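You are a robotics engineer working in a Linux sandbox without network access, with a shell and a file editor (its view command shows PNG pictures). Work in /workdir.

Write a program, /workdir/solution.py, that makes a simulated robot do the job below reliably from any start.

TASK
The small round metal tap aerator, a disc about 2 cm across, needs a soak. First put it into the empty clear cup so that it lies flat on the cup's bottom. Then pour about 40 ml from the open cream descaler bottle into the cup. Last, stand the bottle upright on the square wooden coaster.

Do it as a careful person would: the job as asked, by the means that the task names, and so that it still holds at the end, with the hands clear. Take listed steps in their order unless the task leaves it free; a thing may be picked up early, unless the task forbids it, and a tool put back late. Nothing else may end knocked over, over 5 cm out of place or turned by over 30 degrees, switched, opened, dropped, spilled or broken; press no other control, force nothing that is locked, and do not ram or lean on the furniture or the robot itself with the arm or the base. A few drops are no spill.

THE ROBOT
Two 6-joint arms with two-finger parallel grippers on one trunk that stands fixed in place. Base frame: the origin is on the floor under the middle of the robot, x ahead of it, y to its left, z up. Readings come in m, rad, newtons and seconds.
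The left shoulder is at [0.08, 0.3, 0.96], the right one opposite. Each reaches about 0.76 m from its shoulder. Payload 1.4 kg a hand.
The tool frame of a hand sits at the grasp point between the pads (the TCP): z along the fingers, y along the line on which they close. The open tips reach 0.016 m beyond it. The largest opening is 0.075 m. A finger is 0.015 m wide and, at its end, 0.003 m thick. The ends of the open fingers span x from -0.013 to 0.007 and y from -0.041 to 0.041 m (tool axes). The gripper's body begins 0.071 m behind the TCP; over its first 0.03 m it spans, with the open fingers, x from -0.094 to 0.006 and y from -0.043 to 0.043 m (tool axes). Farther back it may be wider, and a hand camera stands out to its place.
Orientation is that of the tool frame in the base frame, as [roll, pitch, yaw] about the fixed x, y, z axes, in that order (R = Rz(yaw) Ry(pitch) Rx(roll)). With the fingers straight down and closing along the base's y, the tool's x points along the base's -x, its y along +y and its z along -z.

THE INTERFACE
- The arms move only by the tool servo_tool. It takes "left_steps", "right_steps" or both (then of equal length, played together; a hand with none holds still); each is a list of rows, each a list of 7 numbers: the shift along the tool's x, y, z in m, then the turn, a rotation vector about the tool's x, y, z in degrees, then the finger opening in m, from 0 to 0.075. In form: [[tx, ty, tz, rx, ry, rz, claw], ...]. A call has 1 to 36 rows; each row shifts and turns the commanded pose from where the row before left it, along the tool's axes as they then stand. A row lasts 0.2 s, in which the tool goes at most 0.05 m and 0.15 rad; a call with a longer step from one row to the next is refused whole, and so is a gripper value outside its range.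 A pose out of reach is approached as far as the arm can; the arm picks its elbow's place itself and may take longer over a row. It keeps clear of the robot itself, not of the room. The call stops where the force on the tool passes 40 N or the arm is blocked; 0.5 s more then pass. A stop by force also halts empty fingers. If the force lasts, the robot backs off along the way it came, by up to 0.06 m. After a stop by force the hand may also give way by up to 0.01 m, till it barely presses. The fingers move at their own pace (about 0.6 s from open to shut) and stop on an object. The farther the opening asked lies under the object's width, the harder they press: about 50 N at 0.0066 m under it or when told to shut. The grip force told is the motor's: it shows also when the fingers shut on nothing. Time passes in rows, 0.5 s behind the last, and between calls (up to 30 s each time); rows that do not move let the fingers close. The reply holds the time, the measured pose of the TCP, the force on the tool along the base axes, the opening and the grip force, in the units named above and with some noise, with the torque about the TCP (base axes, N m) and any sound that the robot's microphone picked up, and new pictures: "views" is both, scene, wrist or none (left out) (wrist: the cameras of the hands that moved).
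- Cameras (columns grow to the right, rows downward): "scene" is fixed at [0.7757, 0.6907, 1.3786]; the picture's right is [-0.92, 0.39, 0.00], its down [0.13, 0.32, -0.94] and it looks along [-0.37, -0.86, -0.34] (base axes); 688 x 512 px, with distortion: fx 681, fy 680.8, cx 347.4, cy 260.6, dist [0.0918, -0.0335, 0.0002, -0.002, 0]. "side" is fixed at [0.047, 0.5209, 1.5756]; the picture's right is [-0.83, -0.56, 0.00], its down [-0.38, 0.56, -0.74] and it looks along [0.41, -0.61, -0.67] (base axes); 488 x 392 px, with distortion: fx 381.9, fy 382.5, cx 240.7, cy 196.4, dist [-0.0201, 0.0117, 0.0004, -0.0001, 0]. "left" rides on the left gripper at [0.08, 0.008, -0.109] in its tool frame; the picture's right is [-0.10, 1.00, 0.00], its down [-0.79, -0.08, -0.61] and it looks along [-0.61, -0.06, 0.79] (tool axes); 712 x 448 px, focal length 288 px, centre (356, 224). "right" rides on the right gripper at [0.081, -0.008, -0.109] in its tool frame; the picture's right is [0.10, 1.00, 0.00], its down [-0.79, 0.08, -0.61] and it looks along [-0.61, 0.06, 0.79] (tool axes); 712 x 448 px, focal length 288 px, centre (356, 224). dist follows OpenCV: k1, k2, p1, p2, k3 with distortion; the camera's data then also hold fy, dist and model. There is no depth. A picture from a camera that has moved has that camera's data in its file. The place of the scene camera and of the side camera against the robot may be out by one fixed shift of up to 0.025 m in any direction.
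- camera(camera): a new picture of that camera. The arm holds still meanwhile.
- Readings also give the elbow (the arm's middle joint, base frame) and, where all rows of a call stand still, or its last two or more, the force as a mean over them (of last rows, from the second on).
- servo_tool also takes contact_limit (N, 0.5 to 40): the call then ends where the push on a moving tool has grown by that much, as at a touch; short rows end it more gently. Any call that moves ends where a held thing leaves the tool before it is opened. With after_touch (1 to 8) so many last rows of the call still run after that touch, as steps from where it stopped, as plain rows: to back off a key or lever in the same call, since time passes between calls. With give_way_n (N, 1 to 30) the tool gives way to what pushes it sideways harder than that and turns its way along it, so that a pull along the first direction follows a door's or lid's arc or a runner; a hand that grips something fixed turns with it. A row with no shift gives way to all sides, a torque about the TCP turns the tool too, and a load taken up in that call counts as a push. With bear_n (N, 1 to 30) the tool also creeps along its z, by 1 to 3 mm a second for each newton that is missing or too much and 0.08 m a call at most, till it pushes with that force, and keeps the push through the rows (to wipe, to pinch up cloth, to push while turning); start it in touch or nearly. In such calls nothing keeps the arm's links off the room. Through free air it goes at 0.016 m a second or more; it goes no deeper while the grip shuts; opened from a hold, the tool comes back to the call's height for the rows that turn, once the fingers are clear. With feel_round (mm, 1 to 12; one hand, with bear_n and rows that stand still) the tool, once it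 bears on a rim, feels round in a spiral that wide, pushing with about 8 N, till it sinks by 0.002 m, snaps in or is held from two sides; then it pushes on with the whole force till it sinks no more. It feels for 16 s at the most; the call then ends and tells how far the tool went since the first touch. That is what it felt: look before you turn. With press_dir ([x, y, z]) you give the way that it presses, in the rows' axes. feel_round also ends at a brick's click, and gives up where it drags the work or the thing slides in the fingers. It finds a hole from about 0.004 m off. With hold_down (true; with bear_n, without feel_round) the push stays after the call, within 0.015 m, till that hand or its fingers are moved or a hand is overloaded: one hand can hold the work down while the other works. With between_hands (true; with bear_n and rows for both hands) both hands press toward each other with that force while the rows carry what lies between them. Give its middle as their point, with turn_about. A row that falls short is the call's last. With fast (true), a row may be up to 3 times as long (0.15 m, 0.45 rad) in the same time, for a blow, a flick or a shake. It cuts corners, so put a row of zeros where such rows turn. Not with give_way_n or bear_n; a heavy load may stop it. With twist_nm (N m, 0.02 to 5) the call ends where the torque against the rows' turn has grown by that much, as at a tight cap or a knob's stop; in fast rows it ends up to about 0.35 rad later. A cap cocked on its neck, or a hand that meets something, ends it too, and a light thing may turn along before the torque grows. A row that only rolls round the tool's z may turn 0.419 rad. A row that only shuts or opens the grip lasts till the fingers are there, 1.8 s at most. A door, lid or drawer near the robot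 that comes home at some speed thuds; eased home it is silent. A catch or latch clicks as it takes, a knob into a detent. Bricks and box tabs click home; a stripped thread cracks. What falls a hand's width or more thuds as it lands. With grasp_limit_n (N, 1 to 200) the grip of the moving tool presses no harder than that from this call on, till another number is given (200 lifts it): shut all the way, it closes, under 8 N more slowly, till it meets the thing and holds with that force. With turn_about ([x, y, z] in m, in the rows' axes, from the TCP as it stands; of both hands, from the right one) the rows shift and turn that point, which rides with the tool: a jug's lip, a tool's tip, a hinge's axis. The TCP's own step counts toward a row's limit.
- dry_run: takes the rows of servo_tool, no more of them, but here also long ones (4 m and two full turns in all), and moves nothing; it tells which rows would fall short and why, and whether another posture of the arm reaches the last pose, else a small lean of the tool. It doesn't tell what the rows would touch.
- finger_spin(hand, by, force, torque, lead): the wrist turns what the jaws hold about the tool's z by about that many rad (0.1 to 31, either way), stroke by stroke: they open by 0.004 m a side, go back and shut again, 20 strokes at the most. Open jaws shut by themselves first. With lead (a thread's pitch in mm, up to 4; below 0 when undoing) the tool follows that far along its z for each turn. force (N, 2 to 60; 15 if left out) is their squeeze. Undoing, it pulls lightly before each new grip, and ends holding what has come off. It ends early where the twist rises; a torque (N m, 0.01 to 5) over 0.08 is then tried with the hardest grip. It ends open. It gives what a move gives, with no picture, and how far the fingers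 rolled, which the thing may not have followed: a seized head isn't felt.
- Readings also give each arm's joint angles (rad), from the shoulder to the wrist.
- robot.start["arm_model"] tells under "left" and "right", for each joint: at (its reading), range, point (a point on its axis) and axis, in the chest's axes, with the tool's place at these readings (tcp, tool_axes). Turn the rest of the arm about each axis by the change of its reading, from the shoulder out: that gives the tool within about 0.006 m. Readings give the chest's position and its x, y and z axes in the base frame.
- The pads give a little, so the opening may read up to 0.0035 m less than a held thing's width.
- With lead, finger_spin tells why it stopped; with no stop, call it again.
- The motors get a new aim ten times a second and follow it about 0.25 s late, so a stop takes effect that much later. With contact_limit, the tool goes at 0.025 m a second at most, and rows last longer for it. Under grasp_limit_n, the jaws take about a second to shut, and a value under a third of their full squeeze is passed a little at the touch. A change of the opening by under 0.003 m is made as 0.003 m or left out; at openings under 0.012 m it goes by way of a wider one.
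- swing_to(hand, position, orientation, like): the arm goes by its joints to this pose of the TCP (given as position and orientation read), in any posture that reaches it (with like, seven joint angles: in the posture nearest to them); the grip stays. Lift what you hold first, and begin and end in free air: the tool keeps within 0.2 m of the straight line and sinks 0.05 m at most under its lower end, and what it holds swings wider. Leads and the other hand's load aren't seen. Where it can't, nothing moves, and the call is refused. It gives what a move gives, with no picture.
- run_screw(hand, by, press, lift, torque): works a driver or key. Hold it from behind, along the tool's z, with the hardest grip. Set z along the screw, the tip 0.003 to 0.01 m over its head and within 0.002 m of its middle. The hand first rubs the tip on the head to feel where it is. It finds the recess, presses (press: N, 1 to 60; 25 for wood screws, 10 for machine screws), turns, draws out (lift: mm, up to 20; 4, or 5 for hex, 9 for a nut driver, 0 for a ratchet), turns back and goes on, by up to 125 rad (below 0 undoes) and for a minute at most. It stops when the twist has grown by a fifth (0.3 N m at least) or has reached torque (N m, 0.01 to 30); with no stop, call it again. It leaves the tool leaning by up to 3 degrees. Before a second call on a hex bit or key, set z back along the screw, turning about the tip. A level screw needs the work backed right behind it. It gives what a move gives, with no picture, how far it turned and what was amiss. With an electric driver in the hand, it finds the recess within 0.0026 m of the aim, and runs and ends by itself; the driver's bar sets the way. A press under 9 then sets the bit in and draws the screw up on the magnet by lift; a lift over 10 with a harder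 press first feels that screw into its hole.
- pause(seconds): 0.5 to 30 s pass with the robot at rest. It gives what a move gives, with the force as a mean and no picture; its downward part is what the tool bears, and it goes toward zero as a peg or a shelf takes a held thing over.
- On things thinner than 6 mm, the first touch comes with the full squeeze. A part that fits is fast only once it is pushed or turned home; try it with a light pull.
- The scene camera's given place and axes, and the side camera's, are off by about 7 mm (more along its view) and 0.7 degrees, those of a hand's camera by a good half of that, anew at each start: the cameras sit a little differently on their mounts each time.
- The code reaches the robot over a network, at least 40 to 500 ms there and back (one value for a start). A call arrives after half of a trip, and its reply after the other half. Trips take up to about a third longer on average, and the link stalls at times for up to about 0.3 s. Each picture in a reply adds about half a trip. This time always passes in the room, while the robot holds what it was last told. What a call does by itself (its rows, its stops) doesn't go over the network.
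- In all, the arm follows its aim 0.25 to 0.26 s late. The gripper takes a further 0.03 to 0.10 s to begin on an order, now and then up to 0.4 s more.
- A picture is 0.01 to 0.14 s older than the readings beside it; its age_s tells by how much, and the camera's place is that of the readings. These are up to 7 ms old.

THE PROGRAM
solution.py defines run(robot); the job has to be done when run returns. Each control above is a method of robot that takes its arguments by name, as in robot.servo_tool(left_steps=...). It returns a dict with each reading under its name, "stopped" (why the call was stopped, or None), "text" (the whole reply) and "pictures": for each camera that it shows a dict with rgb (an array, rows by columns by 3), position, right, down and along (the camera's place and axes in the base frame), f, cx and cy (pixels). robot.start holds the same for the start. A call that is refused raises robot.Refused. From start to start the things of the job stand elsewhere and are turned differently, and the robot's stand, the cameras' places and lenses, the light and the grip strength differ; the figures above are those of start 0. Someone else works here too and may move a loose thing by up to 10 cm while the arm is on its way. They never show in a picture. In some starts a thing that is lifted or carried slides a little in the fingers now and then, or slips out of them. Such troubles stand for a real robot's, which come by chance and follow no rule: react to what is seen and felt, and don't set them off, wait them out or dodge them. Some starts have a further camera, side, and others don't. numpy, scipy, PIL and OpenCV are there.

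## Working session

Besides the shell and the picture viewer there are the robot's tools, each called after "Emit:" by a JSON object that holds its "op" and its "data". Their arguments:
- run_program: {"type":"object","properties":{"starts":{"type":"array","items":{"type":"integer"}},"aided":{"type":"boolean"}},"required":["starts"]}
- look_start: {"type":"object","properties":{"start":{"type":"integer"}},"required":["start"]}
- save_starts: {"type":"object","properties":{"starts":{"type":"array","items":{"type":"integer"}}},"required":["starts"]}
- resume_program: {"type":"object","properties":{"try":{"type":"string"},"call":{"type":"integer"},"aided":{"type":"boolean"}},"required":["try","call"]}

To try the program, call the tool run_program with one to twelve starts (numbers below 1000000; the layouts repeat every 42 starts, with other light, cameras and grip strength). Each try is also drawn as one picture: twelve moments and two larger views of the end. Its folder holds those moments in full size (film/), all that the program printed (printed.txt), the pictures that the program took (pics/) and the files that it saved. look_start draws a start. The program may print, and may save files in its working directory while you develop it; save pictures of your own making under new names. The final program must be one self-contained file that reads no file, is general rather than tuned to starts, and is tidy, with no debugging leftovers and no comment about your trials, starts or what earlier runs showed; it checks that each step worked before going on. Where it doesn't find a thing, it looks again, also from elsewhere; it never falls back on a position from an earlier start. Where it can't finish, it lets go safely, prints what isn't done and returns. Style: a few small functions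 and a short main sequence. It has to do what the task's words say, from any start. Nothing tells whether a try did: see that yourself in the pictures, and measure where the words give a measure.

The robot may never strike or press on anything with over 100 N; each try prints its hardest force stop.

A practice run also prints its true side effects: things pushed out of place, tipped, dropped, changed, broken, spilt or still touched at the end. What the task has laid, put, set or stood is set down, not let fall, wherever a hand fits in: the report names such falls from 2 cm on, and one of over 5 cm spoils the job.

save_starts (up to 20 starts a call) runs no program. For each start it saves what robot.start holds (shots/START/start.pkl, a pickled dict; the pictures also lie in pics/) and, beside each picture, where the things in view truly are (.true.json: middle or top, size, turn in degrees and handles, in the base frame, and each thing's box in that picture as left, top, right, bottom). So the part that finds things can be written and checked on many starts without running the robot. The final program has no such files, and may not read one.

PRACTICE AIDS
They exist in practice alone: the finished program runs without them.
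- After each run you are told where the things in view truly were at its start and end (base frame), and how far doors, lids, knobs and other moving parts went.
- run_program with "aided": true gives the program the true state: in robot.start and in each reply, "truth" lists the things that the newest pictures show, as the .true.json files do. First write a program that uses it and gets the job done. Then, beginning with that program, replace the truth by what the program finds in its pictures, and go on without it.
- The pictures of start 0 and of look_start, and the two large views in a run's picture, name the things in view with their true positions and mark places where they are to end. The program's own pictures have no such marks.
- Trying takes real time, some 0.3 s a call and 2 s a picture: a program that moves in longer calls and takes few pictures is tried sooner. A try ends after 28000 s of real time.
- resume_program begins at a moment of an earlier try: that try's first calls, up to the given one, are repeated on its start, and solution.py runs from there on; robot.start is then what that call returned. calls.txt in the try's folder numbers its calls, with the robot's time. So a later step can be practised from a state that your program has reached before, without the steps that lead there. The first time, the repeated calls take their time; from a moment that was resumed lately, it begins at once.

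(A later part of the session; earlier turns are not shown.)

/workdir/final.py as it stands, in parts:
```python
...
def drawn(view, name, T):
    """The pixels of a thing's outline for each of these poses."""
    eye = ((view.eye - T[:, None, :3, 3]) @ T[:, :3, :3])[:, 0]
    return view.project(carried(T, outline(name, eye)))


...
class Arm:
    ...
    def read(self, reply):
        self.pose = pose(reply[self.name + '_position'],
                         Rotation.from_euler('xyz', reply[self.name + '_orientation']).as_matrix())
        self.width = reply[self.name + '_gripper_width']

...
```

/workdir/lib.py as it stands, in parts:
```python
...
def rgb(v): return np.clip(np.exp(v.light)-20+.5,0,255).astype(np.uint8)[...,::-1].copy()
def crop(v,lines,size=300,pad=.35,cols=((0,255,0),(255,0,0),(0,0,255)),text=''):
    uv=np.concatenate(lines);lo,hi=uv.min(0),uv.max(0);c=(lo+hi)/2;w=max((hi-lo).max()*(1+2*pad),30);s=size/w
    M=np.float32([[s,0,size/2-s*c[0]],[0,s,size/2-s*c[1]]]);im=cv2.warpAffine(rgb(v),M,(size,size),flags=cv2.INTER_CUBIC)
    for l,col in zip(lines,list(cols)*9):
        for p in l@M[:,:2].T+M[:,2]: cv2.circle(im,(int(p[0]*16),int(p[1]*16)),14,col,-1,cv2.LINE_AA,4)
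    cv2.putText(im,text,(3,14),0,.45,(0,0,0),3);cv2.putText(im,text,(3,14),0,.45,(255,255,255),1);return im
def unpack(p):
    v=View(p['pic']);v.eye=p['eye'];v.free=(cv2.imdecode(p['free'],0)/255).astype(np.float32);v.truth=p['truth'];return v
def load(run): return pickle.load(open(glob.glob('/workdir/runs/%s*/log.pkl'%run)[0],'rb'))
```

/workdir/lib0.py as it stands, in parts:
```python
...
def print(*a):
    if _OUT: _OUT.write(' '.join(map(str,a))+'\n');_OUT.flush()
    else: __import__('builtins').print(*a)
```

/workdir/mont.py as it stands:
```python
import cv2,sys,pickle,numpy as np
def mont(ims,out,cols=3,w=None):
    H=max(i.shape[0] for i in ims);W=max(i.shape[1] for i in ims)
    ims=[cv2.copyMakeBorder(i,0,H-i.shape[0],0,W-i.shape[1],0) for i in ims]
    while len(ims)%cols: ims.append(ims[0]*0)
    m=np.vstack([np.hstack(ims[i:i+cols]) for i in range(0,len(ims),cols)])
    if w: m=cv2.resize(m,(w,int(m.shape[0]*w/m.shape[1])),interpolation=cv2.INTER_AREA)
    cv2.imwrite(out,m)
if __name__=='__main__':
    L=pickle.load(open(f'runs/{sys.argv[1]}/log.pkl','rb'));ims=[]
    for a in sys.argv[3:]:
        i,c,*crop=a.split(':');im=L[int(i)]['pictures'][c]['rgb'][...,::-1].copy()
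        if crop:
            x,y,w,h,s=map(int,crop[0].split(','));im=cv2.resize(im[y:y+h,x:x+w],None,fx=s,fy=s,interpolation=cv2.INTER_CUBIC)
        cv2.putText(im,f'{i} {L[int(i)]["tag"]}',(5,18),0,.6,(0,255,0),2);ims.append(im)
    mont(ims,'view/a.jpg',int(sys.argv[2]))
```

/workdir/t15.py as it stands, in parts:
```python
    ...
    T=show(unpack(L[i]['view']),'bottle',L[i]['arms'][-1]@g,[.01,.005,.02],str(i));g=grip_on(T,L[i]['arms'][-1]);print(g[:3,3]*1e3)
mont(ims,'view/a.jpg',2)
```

Emit:
{"op": "run_program", "data": {"starts": [1,2,3,4,11,13], "aided": true}}

```text
start 1: the program ran to its end; ended at 215 s after 159 calls; force stops 0; side effects: none; picture: runs/013_start1/film.png
truly, at the start (base frame, m): tap aerator middle [0.649, -0.061, 0.906], turned -8.0 degrees; dosing cup middle [0.53, -0.149, 0.93], turned -29.0 degrees; descaler bottle middle [0.743, -0.171, 0.965], turned -81.0 degrees; split wooden coaster middle [0.509, -0.313, 0.906], turned 174.0 degrees; touch-up paint tray middle [0.53, 0.46, 0.91], turned -90.0 degrees; paint pad middle [0.53, 0.083, 0.927], turned -90.0 degrees; right tool drawer middle [0.636, -0.23, 0.761], slid to 0.0 (shut 0.0, open 0.336); left tool drawer middle [0.636, 0.43, 0.761], slid to 0.0 (shut 0.0, open 0.336); glue gun switch middle [0.722, 0.362, 0.935], turned to -0.0 degrees (shut 0.0, open 40.0); pressure sprayer middle [0.63, -0.538, 1.006], turned -90.0 degrees; trimmer battery middle [0.58, 0.6, 0.932], turned -90.0 degrees; glue gun middle [0.769, 0.35, 0.915], turned -90.0 degrees; glue gun trigger middle [0.772, 0.367, 0.915], slid to -0.0 (shut 0.0, open 0.014); sprayer vent key middle [0.676, -0.537, 1.056], slid to -0.0 (shut 0.0, open 0.003); sprayer pump handle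 middle [0.63, -0.537, 1.141], slid to -0.0 (shut 0.0, open 0.09); soap bar middle [0.219, -0.686, 0.973], turned 179.0 degrees
truly, at the end (base frame, m): tap aerator middle [0.544, -0.141, 0.914], turned -48.0 degrees; dosing cup middle [0.534, -0.143, 0.93], turned -22.0 degrees; descaler bottle middle [0.507, -0.319, 0.977], turned -103.0 degrees; split wooden coaster middle [0.509, -0.313, 0.906], turned 174.0 degrees; paint pad middle [0.53, 0.083, 0.927], turned -90.0 degrees; touch-up paint tray middle [0.53, 0.46, 0.91], turned -90.0 degrees; sprayer pump handle middle [0.63, -0.537, 1.141], slid to -0.0 (shut 0.0, open 0.09)
truly, parts that move: right tool drawer slides from 0 (shut) to 336 (open) mm: 0 at the start, 0 to 0 on the way, 0 at the end; left tool drawer slides from 0 (shut) to 336 (open) mm: 0 at the start, 0 to 0 on the way, 0 at the end; glue gun switch turns from 0 (shut) to 40 (open) degrees: -0 at the start, -0 to -0 on the way, -0 at the end; glue gun trigger slides from 0 (shut) to 14 (open) mm: -0 at the start, -0 to -0 on the way, -0 at the end; sprayer vent key slides from 0 (shut) to 3 (open) mm: -0 at the start, -0 to -0 on the way, -0 at the end; sprayer pump handle slides from 0 (shut) to 90 (open) mm: -0 at the start, -0 to -0 on the way, -0 at the end; sprayer thumb trigger slides from 0 (shut) to 3 (open) mm: -0 at the start, -0 to -0 on the way, -0 at the end; lantern switch turns from 0 (shut) to 40 (open) degrees: 0 at the start, 0 to 0 on the way, 0 at the end

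start 2: the program ran to its end; ended at 49 s after 32 calls; force stops 0; side effects: none; picture: runs/013_start2/film.png
truly, at the start (base frame, m): tap aerator middle [0.484, 0.037, 0.906], turned 58.0 degrees; dosing cup middle [0.452, -0.062, 0.93], turned 83.0 degrees; descaler bottle middle [0.651, -0.279, 0.965], turned -108.0 degrees; split wooden coaster middle [0.481, -0.269, 0.906], turned -68.0 degrees; touch-up paint tray middle [0.48, 0.41, 0.91], turned -90.0 degrees; paint pad middle [0.48, 0.111, 0.927], turned -90.0 degrees; right tool drawer middle [0.586, -0.28, 0.761], slid to 0.0 (shut 0.0, open 0.336); left tool drawer middle [0.586, 0.38, 0.761], slid to 0.0 (shut 0.0, open 0.336); trimmer battery middle [0.53, 0.55, 0.932], turned -90.0 degrees; pressure sprayer middle [0.58, -0.51, 1.006], turned -90.0 degrees; glue gun middle [0.719, 0.3, 0.915], turned -90.0 degrees; sprayer vent key middle [0.626, -0.509, 1.056], slid to -0.0 (shut 0.0, open 0.003); sprayer pump handle middle [0.58, -0.509, 1.141], slid to -0.0 (shut 0.0, open 0.09); sprayer thumb trigger middle [0.58, -0.571, 1.105], slid to -0.0 (shut 0.0, open 0.003)
truly, at the end (base frame, m): tap aerator middle [0.474, 0.035, 0.906], turned 18.0 degrees; dosing cup middle [0.452, -0.062, 0.93], turned 83.0 degrees; descaler bottle middle [0.651, -0.279, 0.965], turned -108.0 degrees; split wooden coaster middle [0.481, -0.269, 0.906], turned -68.0 degrees; paint pad middle [0.48, 0.112, 0.927], turned -90.0 degrees; descaler cap middle [0.75, -0.08, 0.91], turned 0.0 degrees; glue gun middle [0.719, 0.3, 0.915], turned -90.0 degrees; lantern middle [0.82, 0.1, 0.966], turned 0.0 degrees; touch-up paint tray middle [0.48, 0.41, 0.91], turned -90.0 degrees; sprayer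 pump handle middle [0.58, -0.509, 1.141], slid to -0.0 (shut 0.0, open 0.09); rechargeable battery middle [0.85, 0.02, 0.925], turned 0.0 degrees; rechargeable battery middle [0.85, -0.02, 0.925], turned 0.0 degrees; left tool drawer middle [0.586, 0.38, 0.761], slid to 0.0 (shut 0.0, open 0.336); right tool drawer middle [0.586, -0.28, 0.761], slid to 0.0 (shut 0.0, open 0.336); pressure sprayer middle [0.58, -0.51, 1.006], turned -90.0 degrees; sprayer vent key middle [0.626, -0.509, 1.056], slid to -0.0 (shut 0.0, open 0.003)
truly, parts that move: right tool drawer slides from 0 (shut) to 336 (open) mm: 0 at the start, 0 to 0 on the way, 0 at the end; left tool drawer slides from 0 (shut) to 336 (open) mm: 0 at the start, 0 to 0 on the way, 0 at the end; sprayer vent key slides from 0 (shut) to 3 (open) mm: -0 at the start, -0 to -0 on the way, -0 at the end; sprayer pump handle slides from 0 (shut) to 90 (open) mm: -0 at the start, -0 to -0 on the way, -0 at the end; sprayer thumb trigger slides from 0 (shut) to 3 (open) mm: -0 at the start, -0 to -0 on the way, -0 at the end; glue gun switch turns from 0 (shut) to 40 (open) degrees: -0 at the start, -0 to -0 on the way, -0 at the end; glue gun trigger slides from 0 (shut) to 14 (open) mm: -0 at the start, -0 to -0 on the way, -0 at the end
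<run_path>.Setback: the left hand stopped: stopped in row 1 (left hand): the held thing left the tool; the commanded pose is now the measured one

start 3: the program ran to its end; ended at 160 s after 157 calls; force stops 0; side effects: none; picture: runs/013_start3/film.png
truly, at the start (base frame, m): tap aerator middle [0.618, 0.109, 0.906], turned 154.0 degrees; dosing cup middle [0.526, 0.121, 0.93], turned -4.0 degrees; descaler bottle middle [0.718, 0.011, 0.965], turned -137.0 degrees; split wooden coaster middle [0.505, -0.095, 0.906], turned -138.0 degrees; touch-up paint tray middle [0.53, 0.36, 0.91], turned -90.0 degrees; paint pad middle [0.53, 0.241, 0.927], turned -90.0 degrees; pressure sprayer middle [0.63, -0.38, 1.006], turned -90.0 degrees; left tool drawer middle [0.636, 0.33, 0.761], slid to 0.0 (shut 0.0, open 0.336); right tool drawer middle [0.636, -0.33, 0.761], slid to 0.0 (shut 0.0, open 0.336); trimmer battery middle [0.58, 0.5, 0.932], turned -90.0 degrees; sprayer vent key middle [0.676, -0.379, 1.056], slid to -0.0 (shut 0.0, open 0.003); sprayer thumb trigger middle [0.63, -0.441, 1.105], slid to -0.0 (shut 0.0, open 0.003); glue gun middle [0.769, 0.25, 0.915], turned -90.0 degrees; sprayer pump handle middle [0.63, -0.379, 1.141], slid to -0.0 (shut 0.0, open 0.09); trimmer battery middle [0.58, 0.62, 0.932], turned -90.0 degrees; glue gun trigger middle [0.772, 0.267, 0.915], slid to -0.0 (shut 0.0, open 0.014)
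truly, at the end (base frame, m): tap aerator middle [0.529, 0.117, 0.91], turned 160.0 degrees; dosing cup middle [0.526, 0.121, 0.93], turned -4.0 degrees; descaler bottle middle [0.513, -0.088, 0.977], turned -171.0 degrees; split wooden coaster middle [0.505, -0.095, 0.906], turned -138.0 degrees; paint pad middle [0.53, 0.241, 0.927], turned -90.0 degrees; sprayer pump handle middle [0.63, -0.379, 1.141], slid to -0.0 (shut 0.0, open 0.09); touch-up paint tray middle [0.53, 0.36, 0.91], turned -90.0 degrees; sprayer thumb trigger middle [0.63, -0.441, 1.105], slid to -0.0 (shut 0.0, open 0.003); pressure sprayer middle [0.63, -0.38, 1.006], turned -90.0 degrees; sprayer vent key middle [0.676, -0.379, 1.056], slid to -0.0 (shut 0.0, open 0.003); trimmer battery middle [0.58, 0.5, 0.932], turned -90.0 degrees
truly, parts that move: left tool drawer slides from 0 (shut) to 336 (open) mm: 0 at the start, 0 to 0 on the way, 0 at the end; right tool drawer slides from 0 (shut) to 336 (open) mm: 0 at the start, 0 to 0 on the way, 0 at the end; sprayer vent key slides from 0 (shut) to 3 (open) mm: -0 at the start, -0 to -0 on the way, -0 at the end; sprayer thumb trigger slides from 0 (shut) to 3 (open) mm: -0 at the start, -0 to -0 on the way, -0 at the end; sprayer pump handle slides from 0 (shut) to 90 (open) mm: -0 at the start, -0 to -0 on the way, -0 at the end; glue gun trigger slides from 0 (shut) to 14 (open) mm: -0 at the start, -0 to -0 on the way, -0 at the end; glue gun switch turns from 0 (shut) to 40 (open) degrees: -0 at the start, -0 to -0 on the way, -0 at the end; lantern switch turns from 0 (shut) to 40 (open) degrees: 0 at the start, 0 to 0 on the way, 0 at the end

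start 4: the program ran to its end; ended at 76 s after 56 calls; force stops 0; side effects: none; picture: runs/013_start4/film.png
truly, at the start (base frame, m): tap aerator middle [0.66, 0.209, 0.906], turned 84.0 degrees; dosing cup middle [0.464, 0.113, 0.93], turned 163.0 degrees; descaler bottle middle [0.736, -0.042, 0.965], turned -152.0 degrees; split wooden coaster middle [0.475, -0.072, 0.906], turned 142.0 degrees; paint pad middle [0.48, 0.316, 0.927], turned -90.0 degrees; dish soap bottle flip lid middle [0.184, -0.532, 0.776], turned to -0.0 degrees (shut 0.0, open 150.0); soap bar middle [0.169, -0.536, 0.973], turned 179.0 degrees; pressure sprayer middle [0.58, -0.305, 1.006], turned -90.0 degrees; soap bar middle [0.166, -0.536, 1.0], turned -177.0 degrees; dish soap bottle flip lid middle [0.185, -0.586, 0.776], turned to -0.0 degrees (shut 0.0, open 150.0); soap bar middle [0.168, -0.606, 0.973], turned 177.0 degrees; dish soap bottle middle [0.184, -0.533, 0.666], turned 179.0 degrees; soap bar middle [0.167, -0.606, 1.0], turned 179.0 degrees; touch-up paint tray middle [0.48, 0.61, 0.91], turned -90.0 degrees; sprayer vent key middle [0.626, -0.304, 1.056], slid to -0.0 (shut 0.0, open 0.003); toothpaste tube middle [0.046, -0.527, 1.03], turned -179.0 degrees
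truly, at the end (base frame, m): tap aerator middle [0.461, 0.107, 0.91], turned 64.0 degrees; dosing cup middle [0.464, 0.113, 0.93], turned 163.0 degrees; descaler bottle middle [0.771, -0.044, 0.965], turned 160.0 degrees; split wooden coaster middle [0.475, -0.072, 0.906], turned 142.0 degrees; pipe coupling middle [0.884, -0.024, 1.01], turned -90.0 degrees; pipe elbow middle [0.892, -0.13, 1.005], turned -90.0 degrees; pipe nut middle [0.884, -0.032, 0.915], turned -90.0 degrees; pipe coupling middle [0.884, -0.115, 0.925], turned -90.0 degrees; pipe nut middle [0.884, -0.115, 1.085], turned -90.0 degrees; pipe elbow middle [0.892, -0.039, 1.09], turned -90.0 degrees; parts drawer b1 middle [0.916, -0.028, 1.014], slid to 0.0 (shut 0.0, open 0.105); parts drawer b2 middle [0.916, -0.119, 1.014], slid to 0.0 (shut 0.0, open 0.105); parts drawer a1 middle [0.916, -0.028, 0.929], slid to 0.0 (shut 0.0, open 0.105); descaler cap middle [0.75, 0.12, 0.91], turned 0.0 degrees; parts drawer a2 middle [0.916, -0.119, 0.929], slid to 0.0 (shut 0.0, open 0.105); pipe nut middle [0.884, -0.206, 1.0], turned -90.0 degrees
truly, parts that move: dish soap bottle flip lid turns from 0 (shut) to 150 (open) degrees: -0 at the start, -0 to -0 on the way, -0 at the end; dish soap bottle flip lid turns from 0 (shut) to 150 (open) degrees: -0 at the start, -0 to -0 on the way, -0 at the end; sprayer vent key slides from 0 (shut) to 3 (open) mm: -0 at the start, -0 to -0 on the way, -0 at the end; sprayer pump handle slides from 0 (shut) to 90 (open) mm: -0 at the start, -0 to -0 on the way, -0 at the end; sprayer thumb trigger slides from 0 (shut) to 3 (open) mm: -0 at the start, -0 to -0 on the way, -0 at the end; glue gun switch turns from 0 (shut) to 40 (open) degrees: -0 at the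 start, -0 to -0 on the way, -0 at the end; glue gun trigger slides from 0 (shut) to 14 (open) mm: -0 at the start, -0 to -0 on the way, -0 at the end; lantern switch turns from 0 (shut) to 40 (open) degrees: 0 at the start, 0 to 0 on the way, 0 at the end
<run_path>.Setback: the right hand stopped: stopped in row 3 (right hand): the held thing left the tool; the commanded pose is now the measured one

start 11: the program ran to its end; ended at 1 s after 1 calls; force stops 0; side effects: none; picture: runs/013_start11/film.png
truly, at the start (base frame, m): tap aerator middle [0.506, 0.165, 0.906], turned 114.0 degrees; dosing cup middle [0.452, -0.021, 0.93], turned -8.0 degrees; descaler bottle middle [0.614, -0.074, 0.965], turned 135.0 degrees; split wooden coaster middle [0.418, -0.132, 0.906], turned 122.0 degrees; paint pad middle [0.38, 0.258, 0.927], turned -90.0 degrees; touch-up paint tray middle [0.38, 0.51, 0.91], turned -90.0 degrees; pressure sprayer middle [0.48, -0.363, 1.006], turned -90.0 degrees; sprayer pump handle middle [0.48, -0.362, 1.141], slid to -0.0 (shut 0.0, open 0.09); soap bar middle [0.067, -0.706, 1.0], turned 179.0 degrees; sprayer vent key middle [0.526, -0.362, 1.056], slid to -0.0 (shut 0.0, open 0.003); glue gun middle [0.619, 0.4, 0.915], turned -90.0 degrees; dish soap bottle flip lid middle [0.084, -0.632, 0.776], turned to -0.0 degrees (shut 0.0, open 150.0); soap bar middle [0.069, -0.776, 1.0], turned -177.0 degrees; glue gun trigger middle [0.622, 0.417, 0.915], slid to -0.0 (shut 0.0, open 0.014); left tool drawer middle [0.486, 0.48, 0.761], slid to 0.0 (shut 0.0, open 0.336); trimmer battery middle [0.43, 0.65, 0.932], turned -90.0 degrees
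truly, at the end (base frame, m): tap aerator middle [0.506, 0.165, 0.906], turned 114.0 degrees; dosing cup middle [0.452, -0.021, 0.93], turned -8.0 degrees; descaler bottle middle [0.614, -0.074, 0.965], turned 135.0 degrees; split wooden coaster middle [0.418, -0.132, 0.906], turned 122.0 degrees; paint pad middle [0.38, 0.258, 0.927], turned -90.0 degrees; soap bar middle [0.066, -0.636, 1.0], turned -177.0 degrees; soap bar middle [0.069, -0.636, 0.973], turned 179.0 degrees; pressure sprayer middle [0.48, -0.363, 1.006], turned -90.0 degrees; touch-up paint tray middle [0.38, 0.51, 0.91], turned -90.0 degrees; sprayer pump handle middle [0.48, -0.362, 1.141], slid to -0.0 (shut 0.0, open 0.09); soap bar middle [0.067, -0.706, 1.0], turned 179.0 degrees; soap bar middle [0.068, -0.706, 0.973], turned 177.0 degrees; sprayer vent key middle [0.526, -0.362, 1.056], slid to -0.0 (shut 0.0, open 0.003); dish soap bottle flip lid middle [0.084, -0.632, 0.776], turned to -0.0 degrees (shut 0.0, open 150.0); soap bar middle [0.069, -0.776, 1.0], turned -177.0 degrees; soap bar middle [0.069, -0.776, 0.973], turned -178.0 degrees
truly, parts that move: sprayer pump handle slides from 0 (shut) to 90 (open) mm: -0 at the start, -0 to -0 on the way, -0 at the end; sprayer vent key slides from 0 (shut) to 3 (open) mm: -0 at the start, -0 to -0 on the way, -0 at the end; dish soap bottle flip lid turns from 0 (shut) to 150 (open) degrees: -0 at the start, -0 to -0 on the way, -0 at the end; glue gun trigger slides from 0 (shut) to 14 (open) mm: -0 at the start, -0 to -0 on the way, -0 at the end; left tool drawer slides from 0 (shut) to 336 (open) mm: 0 at the start, 0 to 0 on the way, 0 at the end
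<run_path>.Setback: the left hand stopped: out of reach

start 13: the program ran to its end; ended at 161 s after 161 calls; force stops 0; side effects: none; picture: runs/013_start13/film.png
truly, at the start (base frame, m): tap aerator middle [0.427, 0.011, 0.906], turned -162.0 degrees; dosing cup middle [0.486, -0.11, 0.93], turned -80.0 degrees; descaler bottle middle [0.695, -0.291, 0.965], turned -111.0 degrees; split wooden coaster middle [0.446, -0.209, 0.906], turned -178.0 degrees; touch-up paint tray middle [0.48, 0.41, 0.91], turned -90.0 degrees; paint pad middle [0.48, 0.129, 0.927], turned -90.0 degrees; right tool drawer middle [0.586, -0.28, 0.761], slid to 0.0 (shut 0.0, open 0.336); left tool drawer middle [0.586, 0.38, 0.761], slid to 0.0 (shut 0.0, open 0.336); trimmer battery middle [0.53, 0.55, 0.932], turned -90.0 degrees; pressure sprayer middle [0.58, -0.492, 1.006], turned -90.0 degrees; glue gun switch middle [0.672, 0.312, 0.935], turned to -0.0 degrees (shut 0.0, open 40.0); glue gun middle [0.719, 0.3, 0.915], turned -90.0 degrees; glue gun trigger middle [0.722, 0.317, 0.915], slid to -0.0 (shut 0.0, open 0.014); sprayer pump handle middle [0.58, -0.491, 1.141], slid to -0.0 (shut 0.0, open 0.09); trimmer battery middle [0.53, 0.67, 0.932], turned -90.0 degrees
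truly, at the end (base frame, m): tap aerator middle [0.49, -0.105, 0.91], turned -178.0 degrees; dosing cup middle [0.486, -0.11, 0.93], turned -80.0 degrees; descaler bottle middle [0.447, -0.21, 0.977], turned -92.0 degrees; split wooden coaster middle [0.446, -0.209, 0.906], turned -178.0 degrees; paint pad middle [0.48, 0.129, 0.927], turned -90.0 degrees; touch-up paint tray middle [0.48, 0.41, 0.91], turned -90.0 degrees; sprayer pump handle middle [0.58, -0.491, 1.141], slid to -0.0 (shut 0.0, open 0.09); pressure sprayer middle [0.58, -0.492, 1.006], turned -90.0 degrees; glue gun switch middle [0.672, 0.312, 0.935], turned to -0.0 degrees (shut 0.0, open 40.0); trimmer battery middle [0.53, 0.55, 0.932], turned -90.0 degrees; glue gun middle [0.719, 0.3, 0.915], turned -90.0 degrees
truly, parts that move: right tool drawer slides from 0 (shut) to 336 (open) mm: 0 at the start, 0 to 0 on the way, 0 at the end; left tool drawer slides from 0 (shut) to 336 (open) mm: 0 at the start, 0 to 0 on the way, 0 at the end; glue gun switch turns from 0 (shut) to 40 (open) degrees: -0 at the start, -0 to -0 on the way, -0 at the end; glue gun trigger slides from 0 (shut) to 14 (open) mm: -0 at the start, -0 to -0 on the way, -0 at the end; sprayer pump handle slides from 0 (shut) to 90 (open) mm: -0 at the start, -0 to -0 on the way, -0 at the end; sprayer thumb trigger slides from 0 (shut) to 3 (open) mm: -0 at the start, -0 to -0 on the way, -0 at the end; lantern switch turns from 0 (shut) to 40 (open) degrees: 0 at the start, 0 to 0 on the way, 0 at the end; parts drawer b2 slides from 0 (shut) to 105 (open) mm: 0 at the start, 0 to 0 on the way, 0 at the end
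```

```bash
cd /workdir; for s in 1 2 4 11; do echo == $s; grep -v -e '^  ' -e 'level.* -4.0' -e set_fing runs/013_start$s/out.txt | cut -c1-150; done; for s in 3 13; do echo == $s; grep  -e 'level' -e grip runs/013_start$s/out.txt | tail -22| cut -c1-150; done
```

```text
== 1
 10  17.3 camera_offset (0 calls) (array([ 3.9, -1.8,  2.6]), np.float32(1.02))
 12  17.3 prepare (0 calls) risk 0.33 side -1 take [ 0.642 -0.062  0.919] 7/47 put [ 0.525 -0.151  0.966] 17/48
 14  25.5 travel (1 calls) right to [ 0.591 -0.068  0.966] 7/47 err [-2.7 -1.   8.9]
 15  25.5 fit#1 aerator 3.50 moved [-0.4  9.2  1.1] lean [-1.2 -2.2] vs truth [-0.4  9.2  7.1] tilt 0
 18  29.7 settle (3 calls) right err [-0.3  0.4 -1.3] bias [-0.5 -0.1 -7.6]
 19  29.7 fit#2 aerator 3.33 moved [ 1.1 -2.5 -1.6] lean [-1. -3.] vs truth [0.7 6.7 5.5] tilt 0
 29  43.1 touch_down (10 calls) right err [ 1.1  0.5 -3.1] bias [ -0.7  -1.7 -19.5]
 30  43.1 fit#3 aerator 2.96 moved [ 1.3 -3.4 -1.4] lean [-0.2 -3.7] vs truth [2.  3.3 4.2] tilt 0
 33  50.2 settle (2 calls) right err [-0.6 -1.1 -2.7] bias [ 1.6 -1.   3.2]
 33  50.2 take (21 calls) aerator grip [ 9.6  0.  14.4]
 34  53.9 travel (1 calls) right to [ 0.497 -0.159  1.002] 17/48 err [0.1 1.7 2. ]
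 35  53.9 fit#4 cup 2.11 moved [ 8.3  9.1 -1. ] lean [-1.3 -2.6] vs truth [8.3 9.1 5. ] tilt 0
 37  57.1 settle (2 calls) right err [-0.5 -0.2  1. ] bias [3.5 2.4 2.4]
 38  57.1 fit#5 cup 1.89 moved [-0.3  3.5 -2.1] lean [-0.4 -3.6] vs truth [ 8.  12.7  2.9] tilt 0
 40  60.5 settle (2 calls) right err [ 1.5 -0.1  0.1] bias [ 1.4  1.5 -5.1]
 43  65.1 fit#6 aerator 0.86 moved [ 0.3 -7.1 -3.2] lean [-1.8 -0.8] vs truth [-5.7 -2.5  2.7] tilt 90
 44  68.7 travel (1 calls) right to [ 0.331 -0.244  1.158] 23/33 err [-0.8  1.3  4.9]
 45  70.8 prepare (0 calls) risk 0.30 side -1 take [ 0.741 -0.172  0.967] 18/70 put [ 0.507 -0.313  0.979] -1/70
 47  76.8 travel (1 calls) right to [ 0.679 -0.192  0.991] 18/70 err [-2.8 -0.3  6.3]
 48  76.8 fit#7 bottle 2.65 moved [4.6 8.3 4.4] lean [-2.8 -2.7] vs truth [ 4.6  8.3 10.4] tilt 0
 51  81.3 settle (3 calls) right err [0.5 0.3 2. ] bias [-0.2  1.6 -9.9]
 52  81.3 fit#8 bottle 2.76 moved [-0.2  0.5  1.5] lean [-0.7 -2.5] vs truth [ 4.5  8.8 11.9] tilt 0
 53  83.5 settle (1 calls) right err [-2.  -0.2 -2.2] bias [-0.2  1.6 -9.9]
 58  91.2 settle (4 calls) right err [-1.7  0.  -4. ] bias [ 3.8  0.5 11. ]
 58  91.2 take (13 calls) bottle grip [61.1  0.  24.7]
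 59  91.2 fit#9 bottle 2.68 moved [-5.   2.4 -3.8] lean [ 3.3 -1.3] vs truth [-0.4  5.3 10. ] tilt 3
 59  91.2 check_grip (1 calls) grip [66.1  3.8 22.5] [ -1.8 -19.2]
 59  91.2 plan_watched_pour (0 calls) 0.04 yaw 71 swing 50 watch 0.20 [0.559 0.032 1.009] -50/48
 60  97.6 travel (1 calls) right to [ 0.588 -0.215  1.016] 71/70 err [1.3 0.2 4.8]
 62 101.1 settle (1 calls) right err [ 0.2 -1.3 -4.5] bias [ 3.8  0.5 11. ]
 63 101.1 fit#10 bottle 2.59 moved [ 0.1 -0.6  0.6] lean [-13.2  23.5] vs truth [ 12.7 -23.4  24. ] tilt 29
 63 101.1 check_grip (1 calls) grip [66.1  3.3 21.8] [ -0.8 -20.2]
 64 101.1 fit#11 cup 1.99 moved [-7.2  5.7  0.8] lean [-0.8 -4.8] vs truth [-3.3 12.4  6.8] tilt 0
 68 107.6 settle (3 calls) right err [0.4 0.  2.9] bias [ 7.5  1.1 19.1]
 70 113.7 travel (1 calls) left to [0.559 0.032 1.009] -50/48 err [0.6 2.  9.6]
 72 116.5 fit#12 cup 2.66 moved [  4.6 -26.9  10.7] lean [-4.4  1.2] vs truth [  1.3 -14.5  16.7] tilt 0
118 154.5 level#35 -1.5 mm 0.0 ml 82 [0.571, -0.204, 1.004]
120 156.1 level#36 -1.0 mm 0.0 ml 83 [0.571, -0.203, 1.006]
122 157.7 level#37 11.0 mm 12.8 ml 85 [0.572, -0.202, 1.008]
124 159.3 level#38 15.5 mm 21.4 ml 85 [0.571, -0.202, 1.009]
126 160.9 level#39 17.0 mm 24.3 ml 85 [0.571, -0.202, 1.009]
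128 162.4 level#40 20.5 mm 31.2 ml 85 [0.571, -0.202, 1.009]
130 164.1 level#41 21.0 mm 32.2 ml 85 [0.571, -0.202, 1.01]
132 165.6 level#42 21.0 mm 32.2 ml 86 [0.571, -0.203, 1.01]
134 167.2 level#43 23.5 mm 37.2 ml 87 [0.571, -0.202, 1.011]
136 171.0 level#44 26.0 mm 42.3 ml 56 [0.567, -0.199, 0.999]
137 175.4 travel (1 calls) left to [0.331 0.244 1.158] -23/33 err [ 1.3 -0.2  3. ]
140 187.8 travel (1 calls) right to [ 0.511 -0.315  1.022] -1/69 err [ 1.4 -0.4  4.4]
141 187.8 fit#45 bottle 2.77 moved [ 1.3  0.2 -0. ] lean [ 2.5 -0.2] vs truth [1.5 4.  9.5] tilt 4
141 187.8 check_grip (1 calls) grip [65.7  3.5 23. ] [ -0.9 -20.4]
154 204.5 touch_down (12 calls) right err [ 3.3 -0.1  0.7] bias [ 3.6 -0.2 -4.5]
157 208.4 fit#47 bottle 2.25 moved [-10.1  -1.4  -1.3] lean [-0.1 -0.3] vs truth [-4.6  4.4  4.7] tilt 0
158 212.7 travel (1 calls) right to [ 0.331 -0.244  1.158] 23/33 err [-0.3  0.2  5.9]
== 2
 10  16.0 camera_offset (0 calls) (array([  1.4,  -5.2, -14.4]), np.float32(2.21))
 12  16.0 prepare (0 calls) risk 0.65 side 1 take [0.482 0.044 0.919] -76/25 put [ 0.448 -0.059  0.966] -42/32
 14  24.0 travel (1 calls) left to [0.476 0.073 0.982] -76/25 err [ 0.5  2.  10.3]
 15  24.0 fit#1 aerator 1.46 moved [10.8  1.7  5.3] lean [-2.3  2.4] vs truth [10.8  1.7 11.3] tilt 0
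 17  27.2 settle (2 calls) left err [-0.1  0.6 -2.9] bias [-0.3 -1.5 -1.8]
 18  27.2 fit#2 aerator 1.54 moved [-7.6 -3.1  6.2] lean [-2.7 -5.7] vs truth [ 3.1 -1.4 17.5] tilt 0
 28  40.6 touch_down (10 calls) left err [ -0.   -0.3 -11.9] bias [-0.2 -0.9 -4.9]
 29  40.6 fit#3 aerator 0.59 moved [-1.1 -0.3  0. ] lean [-2.   2.2] vs truth [ 2.  -1.7 17.5] tilt 0
 32  48.4 TEXT stopped in row 1 (left hand): the held thing left the tool; the commanded pose is now the measured one
 32  48.4 Traceback (most recent call last):
<run_path>.Setback: the left hand stopped: stopped in row 1 (left hand): the held thing left the tool; the commanded pose is now the measured one

== 4
 10  13.9 camera_offset (0 calls) (array([-5.5,  3. , -1.4]), np.float32(2.18))
 12  13.9 prepare (0 calls) risk 0.07 side 1 take [0.653 0.209 0.919] -1/42 put [0.459 0.115 0.966] -24/44
 14  20.5 travel (1 calls) left to [0.606 0.21  0.971] -1/42 err [-2.7  2.1  6.2]
 15  20.5 fit#1 aerator 2.99 moved [ 0.1  0.2 -9.1] lean [ 1.6 -1.6] vs truth [ 0.1  0.2 -3.1] tilt 0
 17  23.0 settle (2 calls) left err [-0.1 -0.6  2.2] bias [ 3.3 -0.2 -0.1]
 18  23.0 fit#2 aerator 3.01 moved [ 2.3  0.9 -0.4] lean [ 0.1 -1.7] vs truth [ 2.4  1.1 -3.5] tilt 0
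 28  34.2 touch_down (10 calls) left err [ 0.2  0.4 -2. ] bias [  0.3   0.6 -13.1]
 29  34.2 fit#3 aerator 2.79 moved [ 2.6 -1.8 -1.4] lean [ 0.1 -1.8] vs truth [ 5.  -0.7 -4.9] tilt 0
 33  41.4 settle (3 calls) left err [-0.5 -0.9  1.1] bias [-0.3  0.2 12.1]
 33  41.4 take (21 calls) aerator grip [ 7.3  0.  17.9]
 34  45.7 travel (1 calls) left to [0.43  0.129 1.003] -24/44 err [ 1.3 -0.5  4.8]
 35  45.7 fit#4 cup 1.29 moved [ 6.7  3.9 -9.3] lean [-0.8 -2.1] vs truth [ 6.7  3.9 -3.3] tilt 0
 37  48.2 settle (2 calls) left err [-0.2  0.2  2.2] bias [ 5.2 -0.6  3.3]
 38  48.2 fit#5 cup 1.20 moved [ 3.7 -3.6 -2.3] lean [-2.  0.] vs truth [10.4  0.3 -5.6] tilt 0
 40  50.9 settle (2 calls) left err [ 1.3  0.3 -0.8] bias [ 1.5 -0.5 -2.4]
 43  55.2 fit#6 aerator 2.83 moved [-6.9 -4.3 -1.2] lean [-0.4 -1.7] vs truth [ 6.6  1.9 -6.8] tilt 0
 44  58.2 travel (1 calls) left to [0.331 0.244 1.158] -23/33 err [0.3 0.  4. ]
 45  60.3 prepare (0 calls) risk 0.62 side -1 take [ 0.734 -0.043  0.975] 20/74 put [ 0.473 -0.073  0.987] 28/74
 47  66.5 travel (1 calls) right to [ 0.671 -0.067  0.994] 20/74 err [-2.1  1.4 14.1]
 48  66.5 fit#7 bottle 1.88 moved [  2.5 -19.3   9.2] lean [-1.8 -4.2] vs truth [  2.5 -19.3  15.2] tilt 0
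 52  70.8 settle (4 calls) right err [-0.2  0.1 -1.5] bias [  0.2  -0.7 -10.4]
 53  70.8 fit#8 bottle 0.92 moved [ 0.5 -6.5 -7.7] lean [ 1.6 -0.2] vs truth [  3.  -25.8   7.5] tilt 0
 55  73.5 settle (2 calls) right err [-0.3  2.7 -1.3] bias [  2.3  -4.1 -10. ]
 56  75.9 TEXT stopped in row 3 (right hand): the held thing left the tool; the commanded pose is now the measured one
 56  75.9 Traceback (most recent call last):
<run_path>.Setback: the right hand stopped: stopped in row 3 (right hand): the held thing left the tool; the commanded pose is now the measured one

== 11
<run_path>.Setback: the left hand stopped: out of reach

== 3
 99 110.4 level#21 -4.0 mm 0.0 ml 71 [0.462, 0.09, 1.0]
101 111.3 level#22 -4.0 mm 0.0 ml 72 [0.462, 0.089, 1.002]
103 112.2 level#23 -4.0 mm 0.0 ml 73 [0.462, 0.089, 1.003]
105 113.0 level#24 -4.0 mm 0.0 ml 74 [0.462, 0.089, 1.003]
107 113.9 level#25 -4.0 mm 0.0 ml 75 [0.462, 0.089, 1.004]
109 114.8 level#26 -4.0 mm 0.0 ml 76 [0.461, 0.089, 1.005]
111 115.7 level#27 -4.0 mm 0.0 ml 77 [0.461, 0.09, 1.005]
113 116.6 level#28 -4.0 mm 0.0 ml 78 [0.462, 0.09, 1.007]
115 117.5 level#29 -4.0 mm 0.0 ml 79 [0.461, 0.09, 1.008]
117 118.4 level#30 -4.0 mm 0.0 ml 79 [0.461, 0.089, 1.009]
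119 119.3 level#31 0.5 mm 0.0 ml 81 [0.462, 0.089, 1.011]
121 120.2 level#32 12.5 mm 15.6 ml 82 [0.461, 0.089, 1.013]
123 121.0 level#33 15.5 mm 21.4 ml 82 [0.461, 0.089, 1.013]
125 122.0 level#34 16.0 mm 22.3 ml 82 [0.461, 0.089, 1.013]
127 122.9 level#35 17.0 mm 24.3 ml 82 [0.462, 0.088, 1.013]
129 124.0 level#36 16.5 mm 23.3 ml 83 [0.462, 0.089, 1.013]
131 124.9 level#37 15.5 mm 21.4 ml 84 [0.461, 0.088, 1.015]
133 125.7 level#38 19.5 mm 29.2 ml 84 [0.461, 0.089, 1.016]
135 126.6 level#39 14.5 mm 19.4 ml 84 [0.461, 0.089, 1.016]
137 127.5 level#40 35.5 mm 62.6 ml 85 [0.462, 0.089, 1.019]
139 130.4 level#41 35.0 mm 61.5 ml 59 [0.467, 0.094, 0.989]
144 143.8 check_grip (1 calls) grip [48.1 -0.1 27.4] [  1.9 -21.1]
== 13
 97 104.9 level#25 -4.0 mm 0.0 ml 68 [0.42, -0.086, 0.979]
 99 105.8 level#26 -4.0 mm 0.0 ml 69 [0.419, -0.085, 0.98]
101 106.7 level#27 -4.0 mm 0.0 ml 70 [0.42, -0.087, 0.98]
103 107.5 level#28 -4.0 mm 0.0 ml 71 [0.42, -0.087, 0.98]
105 108.4 level#29 -4.0 mm 0.0 ml 72 [0.42, -0.087, 0.981]
107 109.4 level#30 -4.0 mm 0.0 ml 74 [0.419, -0.086, 0.981]
109 110.5 level#31 -4.0 mm 0.0 ml 74 [0.419, -0.087, 0.981]
111 111.6 level#32 -4.0 mm 0.0 ml 75 [0.419, -0.086, 0.982]
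113 112.5 level#33 -4.0 mm 0.0 ml 76 [0.419, -0.086, 0.983]
115 113.4 level#34 -4.0 mm 0.0 ml 77 [0.42, -0.086, 0.983]
117 114.3 level#35 -4.0 mm 0.0 ml 79 [0.42, -0.087, 0.985]
119 115.2 level#36 11.5 mm 13.7 ml 79 [0.42, -0.086, 0.987]
121 116.3 level#37 14.0 mm 18.5 ml 79 [0.421, -0.086, 0.987]
123 117.2 level#38 15.5 mm 21.4 ml 79 [0.421, -0.086, 0.986]
125 118.1 level#39 17.5 mm 25.2 ml 80 [0.419, -0.087, 0.986]
127 119.0 level#40 18.5 mm 27.2 ml 80 [0.419, -0.087, 0.986]
129 119.9 level#41 18.5 mm 27.2 ml 81 [0.418, -0.086, 0.985]
131 120.9 level#42 21.0 mm 32.2 ml 81 [0.419, -0.086, 0.986]
133 121.8 level#43 21.5 mm 33.2 ml 81 [0.42, -0.086, 0.986]
135 122.7 level#44 25.5 mm 41.3 ml 82 [0.42, -0.086, 0.987]
137 125.8 level#45 27.5 mm 45.5 ml 53 [0.423, -0.089, 0.977]
142 139.7 check_grip (1 calls) grip [51.2  1.3 25.7] [ -0.5 -20.8]
```

```bash
cd /workdir && cat > t13.py <<'EOF'
from lib import *
# usage: t13.py run:idx,idx ... [z]  (z = zoomed crops)
zoom='z' in sys.argv;ims=[]
for a in sys.argv[1:]:
  if a=='z':continue
  run,_,ix=a.partition(':');L=load(run)
  for i in ([int(x) for x in ix.split(',')] if ix[:1].isdigit() else [i for i,e in enumerate(L) if e['kind']=='fit' and ix in e['name']]):
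    e=L[i];v=unpack(e['view']);txt='%s #%d %s %.2f'%(run[-4:],i,e['name'],e['c'])
    if zoom: ims.append(crop(v,[drawn(v,e['name'],e['T'][None])[0]],size=270,pad=.6 if e['name']=='aerator' else .25,text=txt));continue
    im=rgb(v);im[v.free<.5]=im[v.free<.5]*.7+np.array([40,0,0])
    for T,c in((e['guess'],(255,80,0)),(e['T'],(0,255,0))):
        for p in drawn(v,e['name'],T[None])[0]: cv2.circle(im,(int(p[0]*16),int(p[1]*16)),18,c,-1,cv2.LINE_AA,4)
    cv2.putText(im,txt,(3,14),0,.5,(255,255,255),1);ims.append(im)
mont(ims,'view/a.jpg',6 if zoom else 2 if len(ims)<7 else 3)
EOF
python3 t13.py 013_start2:1,2,3 013_start4:7,8 013_start1/:6 2>&1 | tail -3; cat runs/013_start11/calls.txt | cut -c1-300; python3 -c "
import pickle
S=pickle.load(open('shots/11/start.pkl','rb'));print({k:v for k,v in S.items() if 'left' in k})"; head -2 runs/013_start11/out.txt; head -1 runs/013_start*/out.txt
```

```text
    def load(run): return pickle.load(open(glob.glob('/workdir/runs/%s*/log.pkl'%run)[0],'rb'))
                                           ~~~~~~~~~~~~~~~~~~~~~~~~~~~~~~~~~~~~~~~~~~^^^
IndexError: list index out of range
1 1.4 s servo_tool
{'left_position': [0.3056, 0.2999, 1.033], 'left_orientation': [-3.133, 0.002, -3.141], 'left_contact_force': [-0.5, 0.2, 0.0], 'left_wrist_torque': [0.02, 0.04, 0.0], 'left_gripper_width': 0.075, 'left_gripper_force': 0.0, 'left_joint angles': [-0.003, 0.084, 0.0, 1.525, 1.531, 1.562, -0.003], 'left_elbow': [0.102, 0.2999, 1.2229]}
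  1   1.4 TEXT left hand out of reach, approached as far as the arm can: row 4 (row 4: joint 4 at its end (1 is at the shoulder); short by 0.021 m and 0.07 rad)
  1   1.4 Traceback (most recent call last):
==> runs/013_start1/out.txt <==
  6  12.2 camera_offset (0 calls) (array([-0.6,  2.4,  7.5]), np.float32(2.67))

==> runs/013_start11/out.txt <==
  1   1.4 TEXT left hand out of reach, approached as far as the arm can: row 4 (row 4: joint 4 at its end (1 is at the shoulder); short by 0.021 m and 0.07 rad)

==> runs/013_start13/out.txt <==
  6   9.4 camera_offset (0 calls) (array([ 5.3, -7. ,  8.2]), np.float32(1.41))

==> runs/013_start2/out.txt <==
  6  10.8 camera_offset (0 calls) (array([ 0.8, -0.7, 10.8]), np.float32(2.49))

==> runs/013_start3/out.txt <==
  6  10.8 camera_offset (0 calls) (array([ 3.7,  0.7, -1.4]), np.float32(1.96))

==> runs/013_start4/out.txt <==
  6   9.8 camera_offset (0 calls) (array([1.1, 2.7, 4.7]), np.float32(2.2))
```

```bash
cd /workdir && python3 - <<'EOF'
s=open('lib.py').read()
s=s.replace("glob.glob('/workdir/runs/%s*/log.pkl'%run)[0]","glob.glob('/workdir/runs/%s/log.pkl'%(run.replace('s','_start') if 's' in run else run+'*'))[0]")
open('lib.py','w').write(s)
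EOF
python3 t13.py 013s2:1,2,3 013s4:7,8 013s1:6
```

```text
(no output)
```

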